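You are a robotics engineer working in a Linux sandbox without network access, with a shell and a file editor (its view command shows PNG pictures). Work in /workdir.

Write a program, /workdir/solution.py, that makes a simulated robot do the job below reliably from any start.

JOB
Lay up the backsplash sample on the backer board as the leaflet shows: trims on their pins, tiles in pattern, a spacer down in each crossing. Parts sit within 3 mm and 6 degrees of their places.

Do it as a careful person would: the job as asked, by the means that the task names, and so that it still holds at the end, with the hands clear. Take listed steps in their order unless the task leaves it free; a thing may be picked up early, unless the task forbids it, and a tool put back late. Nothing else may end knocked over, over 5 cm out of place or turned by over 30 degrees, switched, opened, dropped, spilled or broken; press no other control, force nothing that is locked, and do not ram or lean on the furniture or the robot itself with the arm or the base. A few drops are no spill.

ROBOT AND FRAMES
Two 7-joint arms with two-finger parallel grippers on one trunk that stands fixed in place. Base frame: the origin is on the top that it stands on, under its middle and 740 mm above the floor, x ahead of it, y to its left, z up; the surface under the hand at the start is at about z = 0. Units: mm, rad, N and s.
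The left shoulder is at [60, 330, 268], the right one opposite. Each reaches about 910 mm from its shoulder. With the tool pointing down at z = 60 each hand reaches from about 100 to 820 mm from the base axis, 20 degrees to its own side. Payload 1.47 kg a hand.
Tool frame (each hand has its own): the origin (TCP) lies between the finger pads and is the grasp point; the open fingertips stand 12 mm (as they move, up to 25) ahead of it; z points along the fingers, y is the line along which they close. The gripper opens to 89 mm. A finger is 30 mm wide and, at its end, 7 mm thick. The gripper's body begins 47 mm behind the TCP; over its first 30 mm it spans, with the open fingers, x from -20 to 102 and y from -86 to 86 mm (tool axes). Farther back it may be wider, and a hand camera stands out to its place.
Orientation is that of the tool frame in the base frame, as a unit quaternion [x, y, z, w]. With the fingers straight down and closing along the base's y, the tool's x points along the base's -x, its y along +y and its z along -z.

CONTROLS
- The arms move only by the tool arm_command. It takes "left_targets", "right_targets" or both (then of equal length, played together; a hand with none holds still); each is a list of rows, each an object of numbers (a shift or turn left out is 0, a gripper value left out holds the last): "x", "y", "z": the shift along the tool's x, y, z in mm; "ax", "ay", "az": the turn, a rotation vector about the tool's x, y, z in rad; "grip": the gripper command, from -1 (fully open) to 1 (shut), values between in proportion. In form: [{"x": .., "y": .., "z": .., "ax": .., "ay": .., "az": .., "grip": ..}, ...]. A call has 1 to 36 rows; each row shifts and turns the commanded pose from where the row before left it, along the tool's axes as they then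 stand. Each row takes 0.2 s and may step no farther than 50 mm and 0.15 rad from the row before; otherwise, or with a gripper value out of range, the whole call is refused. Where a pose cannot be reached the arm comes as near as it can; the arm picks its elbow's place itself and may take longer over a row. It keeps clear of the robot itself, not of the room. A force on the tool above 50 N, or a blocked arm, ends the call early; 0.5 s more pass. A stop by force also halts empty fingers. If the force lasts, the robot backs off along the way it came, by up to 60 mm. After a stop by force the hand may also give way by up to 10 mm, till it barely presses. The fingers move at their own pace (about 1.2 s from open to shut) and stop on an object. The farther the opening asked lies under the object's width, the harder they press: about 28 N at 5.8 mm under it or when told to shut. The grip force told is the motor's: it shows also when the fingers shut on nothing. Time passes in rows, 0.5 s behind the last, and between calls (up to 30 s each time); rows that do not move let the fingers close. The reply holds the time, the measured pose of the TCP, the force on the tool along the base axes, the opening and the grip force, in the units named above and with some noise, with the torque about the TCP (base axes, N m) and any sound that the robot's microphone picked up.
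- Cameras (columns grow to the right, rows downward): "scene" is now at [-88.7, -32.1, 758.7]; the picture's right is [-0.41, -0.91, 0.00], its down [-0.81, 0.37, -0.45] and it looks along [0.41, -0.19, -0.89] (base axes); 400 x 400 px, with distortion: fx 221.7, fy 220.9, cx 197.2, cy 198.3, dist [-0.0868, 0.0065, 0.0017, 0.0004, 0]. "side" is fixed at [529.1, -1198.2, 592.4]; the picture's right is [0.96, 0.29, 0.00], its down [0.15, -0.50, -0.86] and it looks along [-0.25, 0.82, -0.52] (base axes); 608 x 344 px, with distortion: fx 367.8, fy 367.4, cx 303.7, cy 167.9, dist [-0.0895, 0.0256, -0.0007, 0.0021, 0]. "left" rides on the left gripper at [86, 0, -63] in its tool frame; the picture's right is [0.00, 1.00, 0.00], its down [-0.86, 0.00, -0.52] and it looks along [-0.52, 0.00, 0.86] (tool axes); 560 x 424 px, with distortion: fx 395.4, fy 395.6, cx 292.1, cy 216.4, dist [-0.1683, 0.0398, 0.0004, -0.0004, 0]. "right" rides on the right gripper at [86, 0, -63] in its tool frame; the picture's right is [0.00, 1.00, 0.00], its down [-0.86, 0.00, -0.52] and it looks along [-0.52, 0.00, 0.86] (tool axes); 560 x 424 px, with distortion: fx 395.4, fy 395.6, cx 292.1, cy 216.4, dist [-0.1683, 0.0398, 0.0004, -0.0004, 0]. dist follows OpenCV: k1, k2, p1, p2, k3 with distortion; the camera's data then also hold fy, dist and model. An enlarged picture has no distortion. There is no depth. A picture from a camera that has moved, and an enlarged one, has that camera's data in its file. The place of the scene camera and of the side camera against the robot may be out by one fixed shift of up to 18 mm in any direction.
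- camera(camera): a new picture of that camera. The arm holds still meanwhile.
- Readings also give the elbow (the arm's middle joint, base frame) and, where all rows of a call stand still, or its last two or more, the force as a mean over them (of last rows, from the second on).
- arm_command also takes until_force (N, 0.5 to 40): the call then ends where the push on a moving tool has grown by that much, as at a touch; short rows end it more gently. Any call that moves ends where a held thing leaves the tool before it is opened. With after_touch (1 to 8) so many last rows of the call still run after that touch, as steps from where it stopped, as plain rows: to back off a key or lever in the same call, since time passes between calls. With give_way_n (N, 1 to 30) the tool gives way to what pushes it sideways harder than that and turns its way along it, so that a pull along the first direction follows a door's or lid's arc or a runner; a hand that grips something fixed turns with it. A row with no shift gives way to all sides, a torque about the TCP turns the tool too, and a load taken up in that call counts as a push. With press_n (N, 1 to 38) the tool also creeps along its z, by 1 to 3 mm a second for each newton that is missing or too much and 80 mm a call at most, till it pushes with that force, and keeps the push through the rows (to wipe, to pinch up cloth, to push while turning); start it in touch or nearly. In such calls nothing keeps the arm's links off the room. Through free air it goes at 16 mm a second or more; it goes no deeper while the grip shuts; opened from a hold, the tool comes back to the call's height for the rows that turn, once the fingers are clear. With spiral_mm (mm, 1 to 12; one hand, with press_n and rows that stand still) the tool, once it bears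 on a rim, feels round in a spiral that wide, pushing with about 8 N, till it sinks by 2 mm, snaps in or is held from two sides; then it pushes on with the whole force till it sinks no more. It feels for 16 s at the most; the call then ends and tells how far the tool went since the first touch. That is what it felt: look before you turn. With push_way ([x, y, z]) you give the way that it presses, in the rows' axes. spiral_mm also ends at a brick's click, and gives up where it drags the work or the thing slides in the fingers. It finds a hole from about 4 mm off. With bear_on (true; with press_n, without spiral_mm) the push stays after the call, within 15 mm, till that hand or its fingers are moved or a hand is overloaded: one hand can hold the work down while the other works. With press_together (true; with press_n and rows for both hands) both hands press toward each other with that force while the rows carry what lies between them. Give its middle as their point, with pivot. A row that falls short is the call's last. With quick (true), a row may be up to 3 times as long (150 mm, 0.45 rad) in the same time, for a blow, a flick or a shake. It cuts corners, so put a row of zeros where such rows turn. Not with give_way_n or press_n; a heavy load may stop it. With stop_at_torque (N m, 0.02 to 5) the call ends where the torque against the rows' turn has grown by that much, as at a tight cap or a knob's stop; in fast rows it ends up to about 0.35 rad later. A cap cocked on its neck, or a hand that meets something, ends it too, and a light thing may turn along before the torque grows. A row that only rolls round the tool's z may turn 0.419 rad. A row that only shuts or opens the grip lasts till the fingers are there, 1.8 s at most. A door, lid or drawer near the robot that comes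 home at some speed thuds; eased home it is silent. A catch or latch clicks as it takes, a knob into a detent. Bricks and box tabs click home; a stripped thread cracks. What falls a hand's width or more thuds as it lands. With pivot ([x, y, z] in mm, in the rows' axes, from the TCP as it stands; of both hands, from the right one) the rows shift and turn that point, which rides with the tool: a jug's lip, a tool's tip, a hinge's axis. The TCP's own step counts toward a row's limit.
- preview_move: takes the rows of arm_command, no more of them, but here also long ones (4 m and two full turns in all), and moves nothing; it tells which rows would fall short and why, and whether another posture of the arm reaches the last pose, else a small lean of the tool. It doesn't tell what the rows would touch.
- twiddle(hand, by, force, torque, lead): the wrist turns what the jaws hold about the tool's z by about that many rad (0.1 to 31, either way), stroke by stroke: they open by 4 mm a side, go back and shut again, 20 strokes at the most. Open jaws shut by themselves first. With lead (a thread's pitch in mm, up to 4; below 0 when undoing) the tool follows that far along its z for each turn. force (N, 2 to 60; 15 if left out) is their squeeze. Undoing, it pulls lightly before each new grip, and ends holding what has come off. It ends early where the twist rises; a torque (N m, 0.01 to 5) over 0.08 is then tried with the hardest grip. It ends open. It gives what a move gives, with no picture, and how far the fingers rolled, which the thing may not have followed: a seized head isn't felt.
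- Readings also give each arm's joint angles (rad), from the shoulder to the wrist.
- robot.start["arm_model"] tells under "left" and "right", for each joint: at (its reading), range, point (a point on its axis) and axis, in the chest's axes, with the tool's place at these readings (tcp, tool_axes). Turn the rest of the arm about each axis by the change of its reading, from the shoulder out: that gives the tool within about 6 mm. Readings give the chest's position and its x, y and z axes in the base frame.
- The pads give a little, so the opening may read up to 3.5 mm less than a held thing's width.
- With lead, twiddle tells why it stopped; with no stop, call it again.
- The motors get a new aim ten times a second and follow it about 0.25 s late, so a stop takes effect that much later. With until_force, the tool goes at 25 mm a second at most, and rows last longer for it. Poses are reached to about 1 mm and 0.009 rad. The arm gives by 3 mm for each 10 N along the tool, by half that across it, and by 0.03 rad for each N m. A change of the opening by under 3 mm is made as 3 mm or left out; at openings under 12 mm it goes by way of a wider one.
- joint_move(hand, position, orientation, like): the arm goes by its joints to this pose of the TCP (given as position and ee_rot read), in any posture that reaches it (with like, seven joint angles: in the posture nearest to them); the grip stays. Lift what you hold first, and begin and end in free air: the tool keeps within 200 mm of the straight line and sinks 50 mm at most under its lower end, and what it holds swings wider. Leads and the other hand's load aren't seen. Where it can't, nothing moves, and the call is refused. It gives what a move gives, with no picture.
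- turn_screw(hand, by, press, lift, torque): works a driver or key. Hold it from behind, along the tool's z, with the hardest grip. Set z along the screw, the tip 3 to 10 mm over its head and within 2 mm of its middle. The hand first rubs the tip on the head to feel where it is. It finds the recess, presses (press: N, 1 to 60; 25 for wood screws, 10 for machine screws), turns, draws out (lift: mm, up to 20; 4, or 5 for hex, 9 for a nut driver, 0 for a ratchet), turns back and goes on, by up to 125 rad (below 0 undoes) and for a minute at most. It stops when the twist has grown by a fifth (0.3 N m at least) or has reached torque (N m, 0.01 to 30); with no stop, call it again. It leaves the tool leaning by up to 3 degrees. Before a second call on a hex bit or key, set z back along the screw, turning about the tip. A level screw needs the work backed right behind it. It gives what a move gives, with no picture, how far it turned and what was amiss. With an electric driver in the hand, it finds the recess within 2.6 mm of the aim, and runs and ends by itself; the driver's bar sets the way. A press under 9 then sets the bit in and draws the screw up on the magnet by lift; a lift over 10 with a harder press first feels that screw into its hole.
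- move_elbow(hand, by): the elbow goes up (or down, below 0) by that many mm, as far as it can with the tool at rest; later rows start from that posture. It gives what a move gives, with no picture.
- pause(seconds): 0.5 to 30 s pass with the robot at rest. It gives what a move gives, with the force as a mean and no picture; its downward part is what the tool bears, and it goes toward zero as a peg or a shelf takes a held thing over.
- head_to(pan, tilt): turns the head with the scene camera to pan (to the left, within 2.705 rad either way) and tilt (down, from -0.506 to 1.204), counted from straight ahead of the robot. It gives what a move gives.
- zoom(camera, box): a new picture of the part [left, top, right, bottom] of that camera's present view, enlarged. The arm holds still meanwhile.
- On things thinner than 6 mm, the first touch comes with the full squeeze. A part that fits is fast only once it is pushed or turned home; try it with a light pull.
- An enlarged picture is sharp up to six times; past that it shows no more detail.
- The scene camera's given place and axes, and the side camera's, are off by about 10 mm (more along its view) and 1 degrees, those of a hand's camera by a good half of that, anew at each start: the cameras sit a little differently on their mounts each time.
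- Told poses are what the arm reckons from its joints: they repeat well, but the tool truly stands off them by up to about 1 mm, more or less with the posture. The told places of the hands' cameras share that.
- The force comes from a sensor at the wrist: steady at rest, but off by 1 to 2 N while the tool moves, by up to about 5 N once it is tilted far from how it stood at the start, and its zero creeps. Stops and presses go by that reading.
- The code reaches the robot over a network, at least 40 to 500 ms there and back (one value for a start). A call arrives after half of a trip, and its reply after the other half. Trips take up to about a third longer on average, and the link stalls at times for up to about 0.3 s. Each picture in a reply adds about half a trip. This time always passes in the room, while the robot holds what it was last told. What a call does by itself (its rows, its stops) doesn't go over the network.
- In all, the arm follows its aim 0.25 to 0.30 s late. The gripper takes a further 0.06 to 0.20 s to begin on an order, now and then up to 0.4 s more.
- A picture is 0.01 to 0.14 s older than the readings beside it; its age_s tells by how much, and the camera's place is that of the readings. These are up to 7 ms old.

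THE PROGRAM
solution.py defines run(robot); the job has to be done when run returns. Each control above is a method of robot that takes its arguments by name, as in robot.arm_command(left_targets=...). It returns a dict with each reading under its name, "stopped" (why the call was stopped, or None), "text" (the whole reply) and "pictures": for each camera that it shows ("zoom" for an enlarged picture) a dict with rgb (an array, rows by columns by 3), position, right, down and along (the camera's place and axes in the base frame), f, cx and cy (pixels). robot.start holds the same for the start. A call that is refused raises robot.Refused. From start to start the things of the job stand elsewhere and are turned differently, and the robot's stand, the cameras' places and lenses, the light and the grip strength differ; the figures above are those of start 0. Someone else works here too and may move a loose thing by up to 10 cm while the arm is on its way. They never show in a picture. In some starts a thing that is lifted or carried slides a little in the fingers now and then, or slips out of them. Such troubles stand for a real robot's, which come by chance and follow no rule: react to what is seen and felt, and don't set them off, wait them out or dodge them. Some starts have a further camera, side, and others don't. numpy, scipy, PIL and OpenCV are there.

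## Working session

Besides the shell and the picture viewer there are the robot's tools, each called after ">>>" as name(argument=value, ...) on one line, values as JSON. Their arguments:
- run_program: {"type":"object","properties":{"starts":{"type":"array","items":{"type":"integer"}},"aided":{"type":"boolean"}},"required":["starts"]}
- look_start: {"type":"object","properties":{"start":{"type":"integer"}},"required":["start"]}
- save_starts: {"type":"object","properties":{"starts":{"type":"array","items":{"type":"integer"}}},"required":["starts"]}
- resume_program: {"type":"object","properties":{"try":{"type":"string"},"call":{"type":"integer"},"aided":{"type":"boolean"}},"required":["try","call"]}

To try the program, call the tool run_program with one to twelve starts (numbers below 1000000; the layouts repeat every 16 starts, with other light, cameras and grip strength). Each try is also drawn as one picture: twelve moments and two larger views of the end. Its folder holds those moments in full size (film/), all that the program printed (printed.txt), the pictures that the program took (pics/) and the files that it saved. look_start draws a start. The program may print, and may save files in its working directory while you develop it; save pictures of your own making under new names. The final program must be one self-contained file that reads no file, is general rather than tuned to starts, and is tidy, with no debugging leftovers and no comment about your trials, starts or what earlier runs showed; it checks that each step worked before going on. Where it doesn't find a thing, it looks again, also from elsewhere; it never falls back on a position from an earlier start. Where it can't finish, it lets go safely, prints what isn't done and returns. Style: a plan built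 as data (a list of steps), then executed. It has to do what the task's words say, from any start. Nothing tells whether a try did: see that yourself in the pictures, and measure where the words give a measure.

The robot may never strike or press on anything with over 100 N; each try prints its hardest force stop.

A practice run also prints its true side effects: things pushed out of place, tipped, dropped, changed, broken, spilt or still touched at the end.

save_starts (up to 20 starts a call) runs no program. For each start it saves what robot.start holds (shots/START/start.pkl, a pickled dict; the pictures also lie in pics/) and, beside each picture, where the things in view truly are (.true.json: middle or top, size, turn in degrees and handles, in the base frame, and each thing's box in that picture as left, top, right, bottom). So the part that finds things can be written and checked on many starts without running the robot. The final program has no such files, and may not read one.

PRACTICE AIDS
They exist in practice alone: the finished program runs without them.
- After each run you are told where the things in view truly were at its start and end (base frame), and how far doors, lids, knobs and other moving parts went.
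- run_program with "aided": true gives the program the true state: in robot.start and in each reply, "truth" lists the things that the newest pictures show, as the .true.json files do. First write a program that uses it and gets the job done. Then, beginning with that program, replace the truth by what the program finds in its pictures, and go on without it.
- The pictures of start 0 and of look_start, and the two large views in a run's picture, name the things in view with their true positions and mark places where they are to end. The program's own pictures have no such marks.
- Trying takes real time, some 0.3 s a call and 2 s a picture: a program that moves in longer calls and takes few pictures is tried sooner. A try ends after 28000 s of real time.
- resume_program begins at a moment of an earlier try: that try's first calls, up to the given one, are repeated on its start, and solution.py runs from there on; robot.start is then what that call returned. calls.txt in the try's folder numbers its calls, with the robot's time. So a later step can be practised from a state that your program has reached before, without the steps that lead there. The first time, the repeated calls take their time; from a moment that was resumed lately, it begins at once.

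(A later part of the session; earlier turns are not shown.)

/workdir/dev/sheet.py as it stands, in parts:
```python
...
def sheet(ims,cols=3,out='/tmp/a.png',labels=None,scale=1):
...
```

```bash
cd /workdir; ls -la . dev runs; cat dev/base.py; cat dev/kin0.py; cat dev/cam.py; cat dev/sheet.py
```

```text
.:
total 36
drwxr-xr-x  7 agent agent 4096 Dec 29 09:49 .
drwxr-xr-x 22 root  root  4096 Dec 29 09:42 ..
drwxr-xr-x  2 agent agent 4096 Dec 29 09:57 dev
drwxr-xr-x  2 agent agent 4096 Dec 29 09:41 pics
drwxr-xr-x 11 agent agent 4096 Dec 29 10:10 runs
drwxr-xr-x 18 agent agent 4096 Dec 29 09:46 shots
-rw-r--r--  1 agent agent 4894 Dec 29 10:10 solution.py
drwxr-xr-x  3 agent agent 4096 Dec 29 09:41 start0

dev:
total 28
drwxr-xr-x 2 agent agent 4096 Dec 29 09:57 .
drwxr-xr-x 7 agent agent 4096 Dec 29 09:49 ..
-rw-r--r-- 1 agent agent 1975 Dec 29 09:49 base.py
-rw-r--r-- 1 agent agent 3980 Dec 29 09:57 bundle0.py
-rw-r--r-- 1 agent agent 1251 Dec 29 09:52 cam.py
-rw-r--r-- 1 agent agent 2103 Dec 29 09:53 kin0.py
-rw-r--r-- 1 agent agent  639 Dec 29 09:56 sheet.py

runs:
total 44
drwxr-xr-x 11 agent agent 4096 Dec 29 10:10 .
drwxr-xr-x  7 agent agent 4096 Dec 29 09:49 ..
drwxr-xr-x  4 agent agent 4096 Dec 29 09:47 002_start0
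drwxr-xr-x  4 agent agent 4096 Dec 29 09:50 003_start0
drwxr-xr-x  4 agent agent 4096 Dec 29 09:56 004_start0
drwxr-xr-x  4 agent agent 4096 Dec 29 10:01 005_start13
drwxr-xr-x  4 agent agent 4096 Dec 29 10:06 006_start0
drwxr-xr-x  4 agent agent 4096 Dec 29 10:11 007_start1
drwxr-xr-x  4 agent agent 4096 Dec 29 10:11 007_start2
drwxr-xr-x  4 agent agent 4096 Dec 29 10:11 007_start3
drwxr-xr-x  4 agent agent 4096 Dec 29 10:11 007_start6
import numpy as np, time, pickle, json
from scipy.spatial.transform import Rotation as Rot
def down(az):
    c,s=np.cos(az),np.sin(az)
    return np.array([[c,s,0],[s,-c,0],[0,0,-1.]])
class A:
    def __init__(s,robot,hand):
        s.r=robot; s.h=hand; s.last=robot.start; s.log=[]
    def pose(s):
        return np.array(s.last[s.h+'_position'],float), Rot.from_quat(s.last[s.h+'_ee_rot']).as_matrix()
    def rows(s,p,R,step=40,astep=0.12,grip=None,frm=None):
        p0,R0=frm or s.pose()
        rv=Rot.from_matrix(R0.T@R).as_rotvec()
        n=int(max(1,np.ceil(np.linalg.norm(p-p0)/step),np.ceil(np.linalg.norm(rv)/astep)))
        out=[];Rc=R0
        for i in range(n):
            d=Rc.T@((p-p0)/n); a=rv/n
            row=dict(x=float(d[0]),y=float(d[1]),z=float(d[2]),ax=float(a[0]),ay=float(a[1]),az=float(a[2]))
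            if grip is not None: row['grip']=grip
            out.append(row); Rc=Rc@Rot.from_rotvec(a).as_matrix()
        return out
    def cmd(s,rows,**kw):
        t=time.time()
        s.last=s.r.arm_command(**{s.h+'_targets':rows},**kw)
        s.dt=time.time()-t
        return s.last
    def go(s,p,R,step=40,grip=None,quiet=False,**kw):
        p=np.array(p,float)
        s.cmd(s.rows(p,R,step,grip=grip),**kw)
        p1,R1=s.pose()
        if not quiet: print('go',s.h,p.round(1),'err',(p1-p).round(2),np.degrees(Rot.from_matrix(R1@R.T).as_rotvec()).round(2),s.last['stopped'],'t',s.last['t'],'real %.2f'%s.dt,list(s.last['pictures']),s.last[s.h+'_joint angles'],s.last[s.h+'_width'],s.last[s.h+'_ft_force'])
    def pic(s,tag,box=None):
        t=time.time()
        r=s.r.camera(camera=s.h) if box is None else s.r.zoom(camera=s.h,box=box)
        p=r['pictures'][s.h if box is None else 'zoom']
        s.log.append(dict(tag=tag,pic=p,read={k:v for k,v in s.last.items() if k not in('pictures',)},reply={k:v for k,v in r.items() if k!='pictures'}))
        return p
    def save(s,name):
        pickle.dump(s.log,open(name,'wb'))
def rotm(ax,a):
    K=np.array([[0,-ax[2],ax[1]],[ax[2],0,-ax[0]],[-ax[1],ax[0],0]])
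    return np.eye(3)+np.sin(a)*K+(1-np.cos(a))*K@K
class Kin:
    def __init__(s,start,hand):
        m=start['arm_model'][hand]; c=np.array(start['chest position'])
        s.at=np.array(m['at']); s.lim=np.array(m['range']); s.pt=np.array(m['point'])+c
        s.ax=np.array(m['axis']); s.ax/=np.linalg.norm(s.ax,axis=1,keepdims=True)
        s.tcp=np.array(m['tcp'])+c; s.R=Rot.from_matrix(np.array(m['tool_axes']).T).as_matrix()
    def fk(s,q):
        R=np.eye(3);t=np.zeros(3);P=[];Ax=[]
        for i in range(7):
            P.append(R@s.pt[i]+t);Ax.append(R@s.ax[i])
            r=rotm(s.ax[i],q[i]-s.at[i]); t=t+R@(s.pt[i]-r@s.pt[i]); R=R@r
        return R@s.tcp+t,R@s.R,np.array(P),np.array(Ax)
    def ik(s,p,R,q,fix=(2,)):
        q=np.array(q,float)
        for it in range(100):
            p1,R1,P,Ax=s.fk(q)
            e=np.r_[(p-p1)/300,Rot.from_matrix(R@R1.T).as_rotvec()]
            if np.linalg.norm(e)<1e-5: return q
            J=np.r_[np.cross(Ax,p1-P).T/300,Ax.T]; J[:,list(fix)]=0
            d=J.T@np.linalg.solve(J@J.T+1e-4*np.eye(6),e)
            q=np.clip(q+d*min(1,0.3/np.abs(d).max()),s.lim[:,0],s.lim[:,1])
        return None
def wrap(a): return (a+np.pi)%(2*np.pi)-np.pi
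def canon(k,h,p,R):
    sg=1 if h=='right' else -1
    b=np.arctan2(p[1]-k.pt[0][1],p[0]-k.pt[0][0]); az=np.arctan2(R[1,0],R[0,0])
    return k.ik(np.array(p,float),R,[sg*b,0,0,2.0,0,1.2,sg*wrap(b-az)])
def jm(a,k,p,R,q=None):
    p=np.array(p,float)
    if q is None: q=canon(k,a.h,p,R)
    t=time.time()
    try:
        a.last=a.r.joint_move(hand=a.h,position=[float(x) for x in p],orientation=[float(x) for x in Rot.from_matrix(R).as_quat()],like=[float(x) for x in q])
    except a.r.Refused as e:
        print('refused',p,e); return False
    p1,R1=a.pose()
    print('jm',a.h,p.round(1),'err',(p1-p).round(2),np.degrees(Rot.from_matrix(R1@R.T).as_rotvec()).round(2),a.last['stopped'],'t',a.last['t'],'real %.2f'%(time.time()-t),'want',np.round(q,2),'got',a.last[a.h+'_joint angles'])
    return True
import numpy as np, cv2
def project(p,P):
    P=np.asarray(P,float)
    d=P-np.asarray(p['position'])
    x=d@p['right']; y=d@p['down']; z=d@p['along']
    x=x/z;y=y/z
    if 'dist' in p:
        k1,k2,p1,p2,k3=p['dist']; r2=np.minimum(x*x+y*y,2.5)
        g=1+k1*r2+k2*r2*r2+k3*r2**3
        x,y=x*g+2*p1*x*y+p2*(r2+2*x*x), y*g+p1*(r2+2*y*y)+2*p2*x*y
    u=p['f']*x+p['cx']; v=p.get('fy',p['f'])*y+p['cy']
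    u=np.where(z>1,u,-1e4)
    return np.stack([u,v],-1)
def ray(p,uv):
    uv=np.asarray(uv,float).reshape(-1,1,2)
    K=np.array([[p['f'],0,p['cx']],[0,p.get('fy',p['f']),p['cy']],[0,0,1]])
    n=cv2.undistortPointsIter(uv,K,np.asarray(p.get('dist',np.zeros(5))),None,None,(3,30,1e-9)).reshape(-1,2)
    d=n[:,:1]*p['right']+n[:,1:]*p['down']+p['along']
    return d/np.linalg.norm(d,axis=1,keepdims=True)
def hit(p,uv,z):
    d=ray(p,uv); c=np.asarray(p['position'])
    return c+d*((z-c[2])/d[:,2:])
def rect(p,c,yaw,ur,vr,res,z):
    u=np.arange(ur[0],ur[1],res); v=np.arange(vr[1],vr[0],-res)
    U,V=np.meshgrid(u,v)
    P=np.stack([c[0]+U*np.cos(yaw)-V*np.sin(yaw),c[1]+U*np.sin(yaw)+V*np.cos(yaw),np.full_like(U,z,dtype=float)],-1)
    m=project(p,P).astype(np.float32)
    return cv2.remap(p['rgb'],m[...,0],m[...,1],cv2.INTER_CUBIC)
from PIL import Image, ImageDraw
import numpy as np
def sheet(ims,cols=3,out='/tmp/a.png',labels=None,scale=1):
    ims=[Image.fromarray(np.ascontiguousarray(i)) if not isinstance(i,Image.Image) else i for i in ims]
    if scale!=1: ims=[i.resize((int(i.size[0]*scale),int(i.size[1]*scale)),Image.LANCZOS) for i in ims]
    w=max(i.size[0] for i in ims);h=max(i.size[1] for i in ims)
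    W=Image.new('RGB',(w*cols,h*((len(ims)+cols-1)//cols)))
    for n,i in enumerate(ims):
        W.paste(i,((n%cols)*w,(n//cols)*h))
        if labels: ImageDraw.Draw(W).text(((n%cols)*w+3,(n//cols)*h+3),str(labels[n]),fill=(0,255,255))
    W.save(out)
```

```bash
cd /workdir; cat dev/bundle0.py; cat solution.py | tail -120; ls shots/0 shots/0/pics; python3 -c "
import json
d=json.load(open('shots/0/pics/000_scene.true.json'))
print(json.dumps(d)[:2500])"
```

```text
import sys; sys.path.insert(0,'/workdir/dev')
from sheet import *
from cam import *
import pickle
from scipy.optimize import least_squares
from scipy.spatial.transform import Rotation as Rot
np.set_printoptions(precision=3,suppress=True,linewidth=200)
log=pickle.load(open('/workdir/runs/004_start0/log.pkl','rb'))
views=[l['pic'] for l in log[:15]]
def corr(p,m):
    C=np.array([p['right'],p['down'],p['along']]).T
    C=Rot.from_matrix(C).as_matrix()
    q=dict(p); q['position']=p['position']+C@m[:3]
    C=C@Rot.from_rotvec(m[3:]/100).as_matrix(); q['right'],q['down'],q['along']=C.T
    return q
def world(b,P):
    c,s=np.cos(b[2]/100),np.sin(b[2]/100)
    return np.stack([b[0]+c*P[:,0]-s*P[:,1],b[1]+s*P[:,0]+c*P[:,1],P[:,2]+b[3]],-1)
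# name, axis along, value, range, z, kind
F=[('v1',0,-43,(-155,155),12,'r'),('v2',0,11,(-155,155),12,'r'),('v3',0,49,(-155,155),12,'r'),('v4',0,103,(-155,155),12,'r'),
   ('u1',1,-54,(-90,100),12,'r'),('u2',1,54,(-90,100),12,'r'),('eL',1,-185,(-110,110),12,'e'),('eR',1,185,(-110,110),12,'e'),('eT',0,115,(-180,180),12,'e')]
def pts(f,val,t):
    P=np.zeros((len(t),3));P[:,f[1]]=t;P[:,1-f[1]]=val;P[:,2]=f[4];return P
def measure(p,b,vals,reach):
    g=np.log(p['rgb'].astype(np.float32)+8); gray=g.mean(2); ch=g[...,0]-g[...,2]
    out=[]
    for i,f in enumerate(F):
        t=np.arange(f[3][0],f[3][1],4.)
        P=pts(f,vals[i],t); uv=project(p,world(b,P)); uv2=project(p,world(b,pts(f,vals[i],t+0.5)))
        ok=(uv[:,0]>8)&(uv[:,0]<552)&(uv[:,1]>8)&(uv[:,1]<416)
        if f[5]=='e':
            # only silhouette edges
            cw=np.array(p['position']); e=world(b,P)[0]; outw=world(b,pts(f,vals[i]*1.1,t))[0]-e
            if (cw-e)@outw>0: continue
        if ok.sum()<5: continue
        t,uv,uv2=t[ok],uv[ok],uv2[ok]
        T=uv2-uv;T/=np.linalg.norm(T,axis=1,keepdims=True);N=np.c_[-T[:,1],T[:,0]]
        s=np.arange(-reach-3,reach+3.01,0.25)
        prof=0;dark=0
        for k in(-3,-1.5,0,1.5,3):
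            m=(uv[:,None]+N[:,None]*s[None,:,None]+T[:,None]*k).astype(np.float32)
            prof=prof+cv2.remap(gray if f[5]=='r' else ch,m[...,0],m[...,1],cv2.INTER_CUBIC)/5
        dark=cv2.remap(gray,m[...,0],m[...,1],cv2.INTER_LINEAR).min(1)<np.log(55)
        from scipy.ndimage import gaussian_filter1d as gf
        resp=gf(prof,4,axis=1,order=2)*16 if f[5]=='r' else np.abs(gf(prof,4,axis=1,order=1)*4)
        resp=resp[:,11:-11];j=resp[:,1:-1].argmax(1)+1;r=np.arange(len(j))
        a,bb,c=resp[r,j-1],resp[r,j],resp[r,j+1]
        off=s[11:-11][j]+0.25*np.clip(0.5*(a-c)/(a-2*bb+c-1e-12),-1,1)
        good=(bb>(0.012 if f[5]=='r' else 0.05))&~dark
        out.append((i,t[good],uv[good]+N[good]*off[good,None],N[good]))
    return out
vals0=np.array([f[2] for f in F],float)
def unpack(x):
    vals=vals0+x[10:]
    return x[:6],np.r_[301+x[6],-274+x[7],np.radians(-91)*100+x[8],x[9]],vals
x=np.zeros(10+len(F))
for reach in(14,8,4,2):
    m,b,vals=unpack(x)
    M=[measure(corr(p,m),b,vals,reach) for p in views]
    def res(x,per=False):
        m,b,vals=unpack(x);R=[]
        for p,ms in zip(views,M):
            q=corr(p,m);R.append(np.concatenate([((project(q,world(b,pts(F[i],vals[i],t)))-uv)*N).sum(1) for i,t,uv,N in ms]))
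        if per: return R
        return np.r_[np.concatenate(R),x[9]*10,(x[16]+x[17])*10,x[18]*10]
    x=least_squares(res,x,loss='soft_l1',f_scale=0.5).x
    print(reach,unpack(x),np.std(res(x)))
print([ (len(r),round(float(np.median(np.abs(r))),2)) for r in res(x,True)])
m,b,vals=unpack(x)
# per view free pose
poses=[]
for p,ms in zip(views,M):
    q0=corr(p,m)
    def r1(d):
        q=corr(q0,d);return np.r_[np.concatenate([((project(q,world(b,pts(F[i],vals[i],t)))-uv)*N).sum(1) for i,t,uv,N in ms]),d*0.05]
    o=least_squares(r1,np.zeros(6),loss='soft_l1',f_scale=0.3);q=corr(q0,o.x);poses.append(q)
    print((q['position']-q0['position']),np.degrees(o.x[3:]/100),np.median(np.abs(o.fun)).round(3))
pickle.dump((m,b,vals,poses),open('/tmp/b0.pkl','wb'))
import numpy as np, time, pickle, json
from scipy.spatial.transform import Rotation as Rot
def down(az):
    c,s=np.cos(az),np.sin(az)
    return np.array([[c,s,0],[s,-c,0],[0,0,-1.]])
class A:
    def __init__(s,robot,hand):
        s.r=robot; s.h=hand; s.last=robot.start; s.log=[]
    def pose(s):
        return np.array(s.last[s.h+'_position'],float), Rot.from_quat(s.last[s.h+'_ee_rot']).as_matrix()
    def rows(s,p,R,step=40,astep=0.12,grip=None,frm=None):
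        p0,R0=frm or s.pose()
        rv=Rot.from_matrix(R0.T@R).as_rotvec()
        n=int(max(1,np.ceil(np.linalg.norm(p-p0)/step),np.ceil(np.linalg.norm(rv)/astep)))
        out=[];Rc=R0
        for i in range(n):
            d=Rc.T@((p-p0)/n); a=rv/n
            row=dict(x=float(d[0]),y=float(d[1]),z=float(d[2]),ax=float(a[0]),ay=float(a[1]),az=float(a[2]))
            if grip is not None: row['grip']=grip
            out.append(row); Rc=Rc@Rot.from_rotvec(a).as_matrix()
        return out
    def cmd(s,rows,**kw):
        t=time.time()
        s.last=s.r.arm_command(**{s.h+'_targets':rows},**kw)
        s.dt=time.time()-t
        return s.last
    def go(s,p,R,step=40,grip=None,quiet=False,**kw):
        p=np.array(p,float)
        s.cmd(s.rows(p,R,step,grip=grip),**kw)
        p1,R1=s.pose()
        if not quiet: print('go',s.h,p.round(1),'err',(p1-p).round(2),np.degrees(Rot.from_matrix(R1@R.T).as_rotvec()).round(2),s.last['stopped'],'t',s.last['t'],'real %.2f'%s.dt,list(s.last['pictures']),s.last[s.h+'_joint angles'],s.last[s.h+'_width'],s.last[s.h+'_ft_force'])
    def pic(s,tag,box=None):
        t=time.time()
        r=s.r.camera(camera=s.h) if box is None else s.r.zoom(camera=s.h,box=box)
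        p=r['pictures'][s.h if box is None else 'zoom']
        s.log.append(dict(tag=tag,pic=p,read={k:v for k,v in s.last.items() if k not in('pictures',)},reply={k:v for k,v in r.items() if k!='pictures'}))
        return p
    def save(s,name):
        pickle.dump(s.log,open(name,'wb'))
def rotm(ax,a):
    K=np.array([[0,-ax[2],ax[1]],[ax[2],0,-ax[0]],[-ax[1],ax[0],0]])
    return np.eye(3)+np.sin(a)*K+(1-np.cos(a))*K@K
class Kin:
    def __init__(s,start,hand):
        m=start['arm_model'][hand]; c=np.array(start['chest position'])
        s.at=np.array(m['at']); s.lim=np.array(m['range']); s.pt=np.array(m['point'])+c
        s.ax=np.array(m['axis']); s.ax/=np.linalg.norm(s.ax,axis=1,keepdims=True)
        s.tcp=np.array(m['tcp'])+c; s.R=Rot.from_matrix(np.array(m['tool_axes']).T).as_matrix()
    def fk(s,q):
        R=np.eye(3);t=np.zeros(3);P=[];Ax=[]
        for i in range(7):
            P.append(R@s.pt[i]+t);Ax.append(R@s.ax[i])
            r=rotm(s.ax[i],q[i]-s.at[i]); t=t+R@(s.pt[i]-r@s.pt[i]); R=R@r
        return R@s.tcp+t,R@s.R,np.array(P),np.array(Ax)
    def ik(s,p,R,q,fix=(2,)):
        q=np.array(q,float)
        for it in range(100):
            p1,R1,P,Ax=s.fk(q)
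            e=np.r_[(p-p1)/300,Rot.from_matrix(R@R1.T).as_rotvec()]
            if np.linalg.norm(e)<1e-5: return q
            J=np.r_[np.cross(Ax,p1-P).T/300,Ax.T]; J[:,list(fix)]=0
            d=J.T@np.linalg.solve(J@J.T+1e-4*np.eye(6),e)
            q=np.clip(q+d*min(1,0.3/np.abs(d).max()),s.lim[:,0],s.lim[:,1])
        return None
def wrap(a): return (a+np.pi)%(2*np.pi)-np.pi
def canon(k,h,p,R):
    sg=1 if h=='right' else -1
    b=np.arctan2(p[1]-k.pt[0][1],p[0]-k.pt[0][0]); az=np.arctan2(R[1,0],R[0,0])
    return k.ik(np.array(p,float),R,[sg*b,0,0,2.0,0,1.2,sg*wrap(b-az)])
def jm(a,k,p,R,q=None):
    p=np.array(p,float)
    if q is None: q=canon(k,a.h,p,R)
    t=time.time()
    try:
        a.last=a.r.joint_move(hand=a.h,position=[float(x) for x in p],orientation=[float(x) for x in Rot.from_matrix(R).as_quat()],like=[float(x) for x in q])
    except a.r.Refused as e:
        print('refused',p,e); return False
    p1,R1=a.pose()
    print('jm',a.h,p.round(1),'err',(p1-p).round(2),np.degrees(Rot.from_matrix(R1@R.T).as_rotvec()).round(2),a.last['stopped'],'t',a.last['t'],'real %.2f'%(time.time()-t),'want',np.round(q,2),'got',a.last[a.h+'_joint angles'])
    return True
def run(robot):
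    np.set_printoptions(precision=2,suppress=True,linewidth=200)
    a=A(robot,'right'); k=Kin(robot.start,'right')
    D=np.radians
    R=down(D(-90))
    p=np.array([300,-330,120.])
    jm(a,k,p,R)
    rng=np.random.default_rng(0)
    steps=[[0,0,-40]]+[[-1,0,0]]*4+[[-0.4,0,0]]*3+[[10,0,0],[-8,0,0],[-1.5,0,0],[0,0,15],[0,0,-15],[0,0,-10]]+list(rng.normal(0,8,(8,3)))+list(rng.normal(0,1,(6,3)))
    for d in steps:
        d=np.array(d,float); p=p+d; e=R.T@d
        a.cmd([dict(x=e[0],y=e[1],z=e[2])])
        e1=a.pose()[0]-p
        print(d,e1,np.degrees(Rot.from_matrix(a.pose()[1]@R.T).as_rotvec()),a.last['t'],'%.2f'%a.dt)
    for i in range(3):
        t=time.time(); P=a.pic('x'); print('pic %.2f'%(time.time()-t), R.T@(P['position']-a.pose()[0]))
    a.cmd([{}]*3); print(a.pose()[0]-p)
shots/0:
pics
start.pkl

shots/0/pics:
000_left.json
000_left.png
000_left.true.json
000_right.json
000_right.png
000_right.true.json
000_scene.json
000_scene.png
000_scene.true.json
000_side.json
000_side.png
000_side.true.json
{"time_s": 0.0, "things": [{"name": "backer board", "centre": [301.0, -274.0, 11.0], "size": [370.0, 230.0, 22.0], "yaw": -91.0, "tilt": 0, "foot_top_z": [0.0, 22.0], "box": [157, 147, 250, 226]}, {"name": "edge trim", "centre": [466.0, -729.0, 6.0], "size": [16.0, 196.0, 12.0], "yaw": 75.0, "tilt": 0, "foot_top_z": [0.0, 12.0]}, {"name": "edge trim", "centre": [390.0, -641.0, 6.0], "size": [16.0, 196.0, 12.0], "yaw": -98.0, "tilt": 0, "foot_top_z": [0.0, 12.0]}, {"name": "wall tile", "centre": [197.0, -677.0, 5.0], "size": [104.0, 50.0, 9.0], "yaw": 45.0, "tilt": 0, "foot_top_z": [0.0, 9.0]}, {"name": "wall tile", "centre": [565.0, 188.0, 5.0], "size": [104.0, 50.0, 9.0], "yaw": 39.0, "tilt": 0, "foot_top_z": [0.0, 9.0], "box": [69, 163, 96, 183]}, {"name": "wall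 tile", "centre": [299.0, 120.0, 5.0], "size": [104.0, 50.0, 9.0], "yaw": -84.0, "tilt": 0, "foot_top_z": [0.0, 9.0], "box": [98, 210, 129, 235]}, {"name": "wall tile", "centre": [505.0, 5.0, 5.0], "size": [104.0, 50.0, 9.0], "yaw": -139.0, "tilt": 0, "foot_top_z": [0.0, 9.0], "box": [114, 159, 142, 179]}, {"name": "wall tile", "centre": [297.0, -14.0, 5.0], "size": [104.0, 50.0, 9.0], "yaw": -99.0, "tilt": 0, "foot_top_z": [0.0, 9.0], "box": [134, 199, 163, 218]}, {"name": "wall tile", "centre": [383.0, 140.0, 5.0], "size": [104.0, 50.0, 9.0], "yaw": -82.0, "tilt": 0, "foot_top_z": [0.0, 9.0], "box": [88, 193, 119, 217]}, {"name": "liner tile", "centre": [409.0, -542.0, 5.0], "size": [104.0, 34.0, 9.0], "yaw": -86.0, "tilt": 0, "foot_top_z": [0.0, 9.0]}, {"name": "liner tile", "centre": [59.0, -472.0, 5.0], "size": [104.0, 34.0, 9.0], "yaw": 44.0, "tilt": 0, "foot_top_z": [0.0, 9.0], "box": [286, 214, 302, 225]}, {"name": "liner tile", "centre": [299.0, -547.0, 5.0], "size": [104.0, 34.0, 9.0], "yaw": 150.0, "tilt": 0, "foot_top_z": [0.0, 9.0]}, {"name": "wall tile", "centre": [152.0, 182.0, 5.0], "size": [104.0, 50.0, 9.0], "yaw": 108.0, "tilt": 0, "foot_top_z": [0.0, 9.0], "box": [90, 251, 124, 284]}, {"name": "wall tile", "centre": [386.0, -1.0, 5.0], "size": [104.0, 50.0, 9.0], "yaw": -106.0, "tilt": 0, "foot_top_z": [0.0, 9.0], "box": [124, 184, 152, 199]}, {"name": "wall tile", "centre": [116.0, -33.0, 5.0], "size": [104.0, 50.0, 9.0], "yaw": 180.0, "tilt": 0, "foot_top_z": [0.0, 9.0], "box": [159, 235, 183, 266]}, {"name": "cross spacer", "centre": [115.0, -120.0, 14.0], "size": [22.0, 22.0, 28.0], "yaw": 1.0, "tilt": 0, "foot_top_z": [0.0, 28.0], "box": [191, 237, 197, 244]}]}
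```

```bash
cd /workdir; ls start0/pics runs/006_start0 runs/006_start0/film runs/004_start0; python3 - <<'E'
import pickle,sys
sys.path.insert(0,'dev')
from sheet import *
ims=[];lab=[]
for s in range(16):
    st=pickle.load(open(f'shots/{s}/start.pkl','rb'))
    ims.append(st['pictures']['scene']['rgb']);lab.append(s)
    print(s,list(st['pictures']),st['left_position'],st['right_position'],st['head pan, tilt'])
sheet(ims,4,'/tmp/a.png',lab)
print(st.keys())
E
```

```text
runs/004_start0:
calls.txt
film
film.png
log.pkl
pics
printed.txt
solution.py

runs/006_start0:
calls.txt
film
film.png
log.pkl
pics
printed.txt
solution.py

runs/006_start0/film:
00_0s.png
01_12s.png
02_42s.png
03_53s.png
04_67s.png
05_78s.png
06_99s.png
07_111s.png
08_127s.png
09_141s.png
10_168s.png
11_182s.png

start0/pics:
000_left.json
000_left.png
000_right.json
000_right.png
000_scene.json
000_scene.png
000_side.json
000_side.png
0 ['scene', 'right', 'left', 'side'] [388.6, 48.7, 313.7] [157.6, -718.4, 317.2] [-0.422, 1.1]
1 ['scene', 'right', 'left', 'side'] [429.9, 171.8, 270.2] [391.9, -246.1, 342.6] [-0.284, 1.131]
2 ['scene', 'right', 'left', 'side'] [448.9, 112.8, 276.1] [444.8, -252.5, 268.7] [-0.281, 0.953]
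3 ['scene', 'right', 'left', 'side'] [461.4, 36.6, 241.7] [351.6, -300.9, 330.2] [-0.328, 1.026]
4 ['scene', 'right', 'left', 'side'] [455.5, 82.5, 256.4] [256.0, -679.5, 289.2] [-0.454, 1.127]
5 ['scene', 'right', 'left', 'side'] [438.5, 147.9, 261.3] [321.5, -223.2, 324.1] [0.052, 1.103]
6 ['scene', 'right', 'left', 'side'] [384.1, 76.3, 305.5] [409.0, -216.2, 303.7] [-0.305, 1.201]
7 ['scene', 'right', 'left', 'side'] [461.9, -26.8, 311.8] [392.9, -512.8, 306.7] [-0.648, 1.084]
8 ['scene', 'right', 'left', 'side'] [523.6, 26.8, 254.0] [422.0, -304.5, 241.6] [-0.464, 1.14]
9 ['scene', 'right', 'left', 'side'] [389.3, 42.8, 318.3] [274.5, -668.6, 274.2] [-0.419, 1.056]
10 ['scene', 'right', 'left', 'side'] [414.4, 433.2, 269.4] [457.3, 65.5, 263.3] [0.218, 1.075]
11 ['scene', 'right', 'left', 'side'] [389.1, 42.4, 322.2] [387.6, -252.1, 316.9] [-0.461, 1.134]
12 ['scene', 'right', 'left', 'side'] [429.7, 171.8, 287.5] [417.5, -199.4, 276.9] [-0.314, 0.974]
13 ['scene', 'right', 'left', 'side'] [385.5, 63.3, 319.8] [379.7, -264.7, 339.0] [-0.476, 1.096]
14 ['scene', 'right', 'left', 'side'] [450.4, 106.1, 253.2] [389.7, -248.5, 292.1] [-0.257, 1.112]
15 ['scene', 'right', 'left', 'side'] [485.1, 101.9, 255.1] [267.1, -673.1, 264.6] [-0.483, 0.956]
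dict_keys(['stopped', 'text', 't', 'left_position', 'left_ee_rot', 'left_ft_force', 'left_wrist_torque', 'left_width', 'left_grasp_force', 'left_joint angles', 'left_elbow', 'right_position', 'right_ee_rot', 'right_ft_force', 'right_wrist_torque', 'right_width', 'right_grasp_force', 'right_joint angles', 'right_elbow', 'chest position', 'chest axes', 'head pan, tilt', 'pictures', 'arm_model'])
```

View /tmp/a.png

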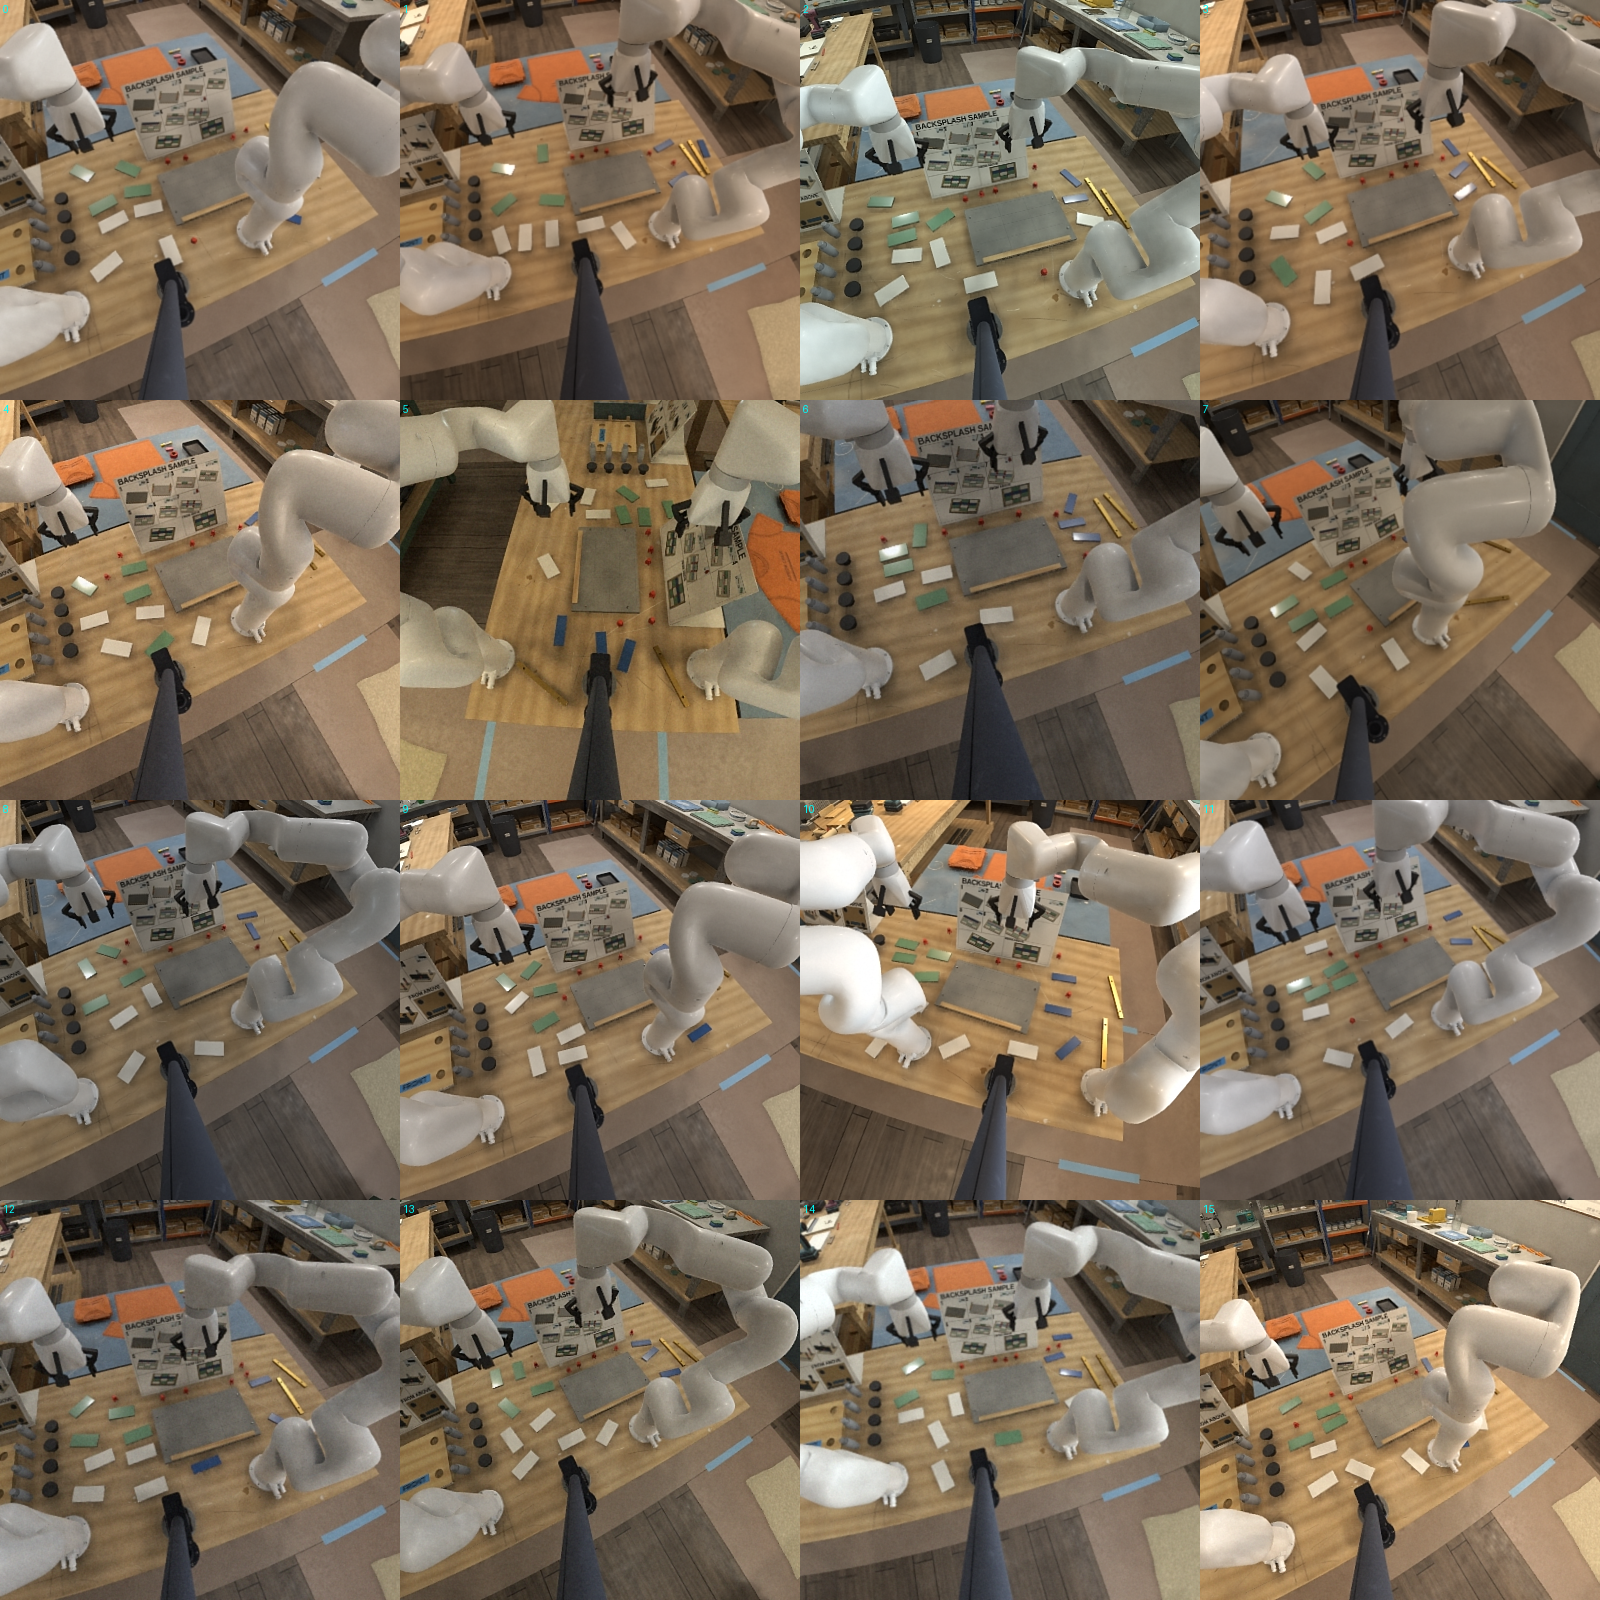

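```bash
cd /workdir; python3 - <<'E'
import pickle,sys
sys.path.insert(0,'dev')
from sheet import *
log=pickle.load(open('runs/006_start0/log.pkl','rb'))
for i,l in enumerate(log): print(i,l['tag'],l['pic']['rgb'].shape,l['read']['right_position'],l['read']['right_width'])
idx=list(range(len(log)))[:20]
sheet([log[i]['pic']['rgb'] for i in idx],4,'/tmp/a.png',[f"{i} {log[i]['tag']}" for i in idx],0.85)
E
```

```text
0 trimlook (424, 560, 3) [390.0, -641.1, 130.0] 35.9
1 trimopen (424, 560, 3) [390.4, -641.7, 27.9] 35.9
2 trimhover (424, 560, 3) [301.1, -443.8, 52.9] 16.0
3 trimdown (424, 560, 3) [299.4, -443.7, 42.7] 16.0
4 trimdone (424, 560, 3) [297.4, -443.2, 107.4] 26.1
5 look (424, 560, 3) [196.6, -676.7, 109.5] 64.0
6 hover (424, 560, 3) [240.0, -381.4, 51.8] 49.9
7 down (424, 560, 3) [240.0, -381.0, 38.8] 49.9
8 downz (420, 560, 3) [240.0, -381.0, 38.8] 49.9
9 prepush (424, 560, 3) [279.0, -381.9, 40.0] 3.5
10 pushed (424, 560, 3) [263.8, -380.8, 40.3] 3.1
11 after (424, 560, 3) [228.3, -380.7, 110.4] 3.1
12 look (424, 560, 3) [228.0, -380.2, 120.0] 63.6
13 hover (424, 560, 3) [241.6, -274.1, 51.8] 43.7
14 down (424, 560, 3) [242.0, -274.1, 36.4] 43.7
15 downz (420, 560, 3) [242.0, -274.1, 36.4] 43.7
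16 prepush (424, 560, 3) [281.0, -273.7, 40.8] 2.7
17 pushed (424, 560, 3) [265.2, -273.1, 40.0] 2.7
18 after (424, 560, 3) [230.8, -273.4, 109.1] 2.7
19 look (424, 560, 3) [299.1, -546.7, 109.7] 47.6
20 hover (424, 560, 3) [285.6, -381.1, 53.3] 33.9
21 down (424, 560, 3) [286.5, -381.5, 39.5] 33.9
22 downz (420, 560, 3) [286.5, -381.5, 39.5] 33.9
23 prepush (424, 560, 3) [316.2, -382.6, 40.0] 4.3
24 pushed (424, 560, 3) [301.1, -382.7, 39.8] 4.3
25 after (424, 560, 3) [273.9, -381.1, 110.5] 4.3
26 drag0 (424, 560, 3) [274.4, -382.2, 46.1] 0.0
27 drag1 (424, 560, 3) [294.4, -382.4, 46.2] 3.9
28 drag2 (424, 560, 3) [294.9, -382.5, 46.1] 3.1
29 after (424, 560, 3) [298.1, -382.0, 109.1] 3.9
30 sphover (424, 560, 3) [256.4, -326.2, 61.2] 14.0
31 spdown (424, 560, 3) [257.4, -326.1, 49.3] 14.0
32 after (424, 560, 3) [256.1, -327.6, 110.5] 23.8
```

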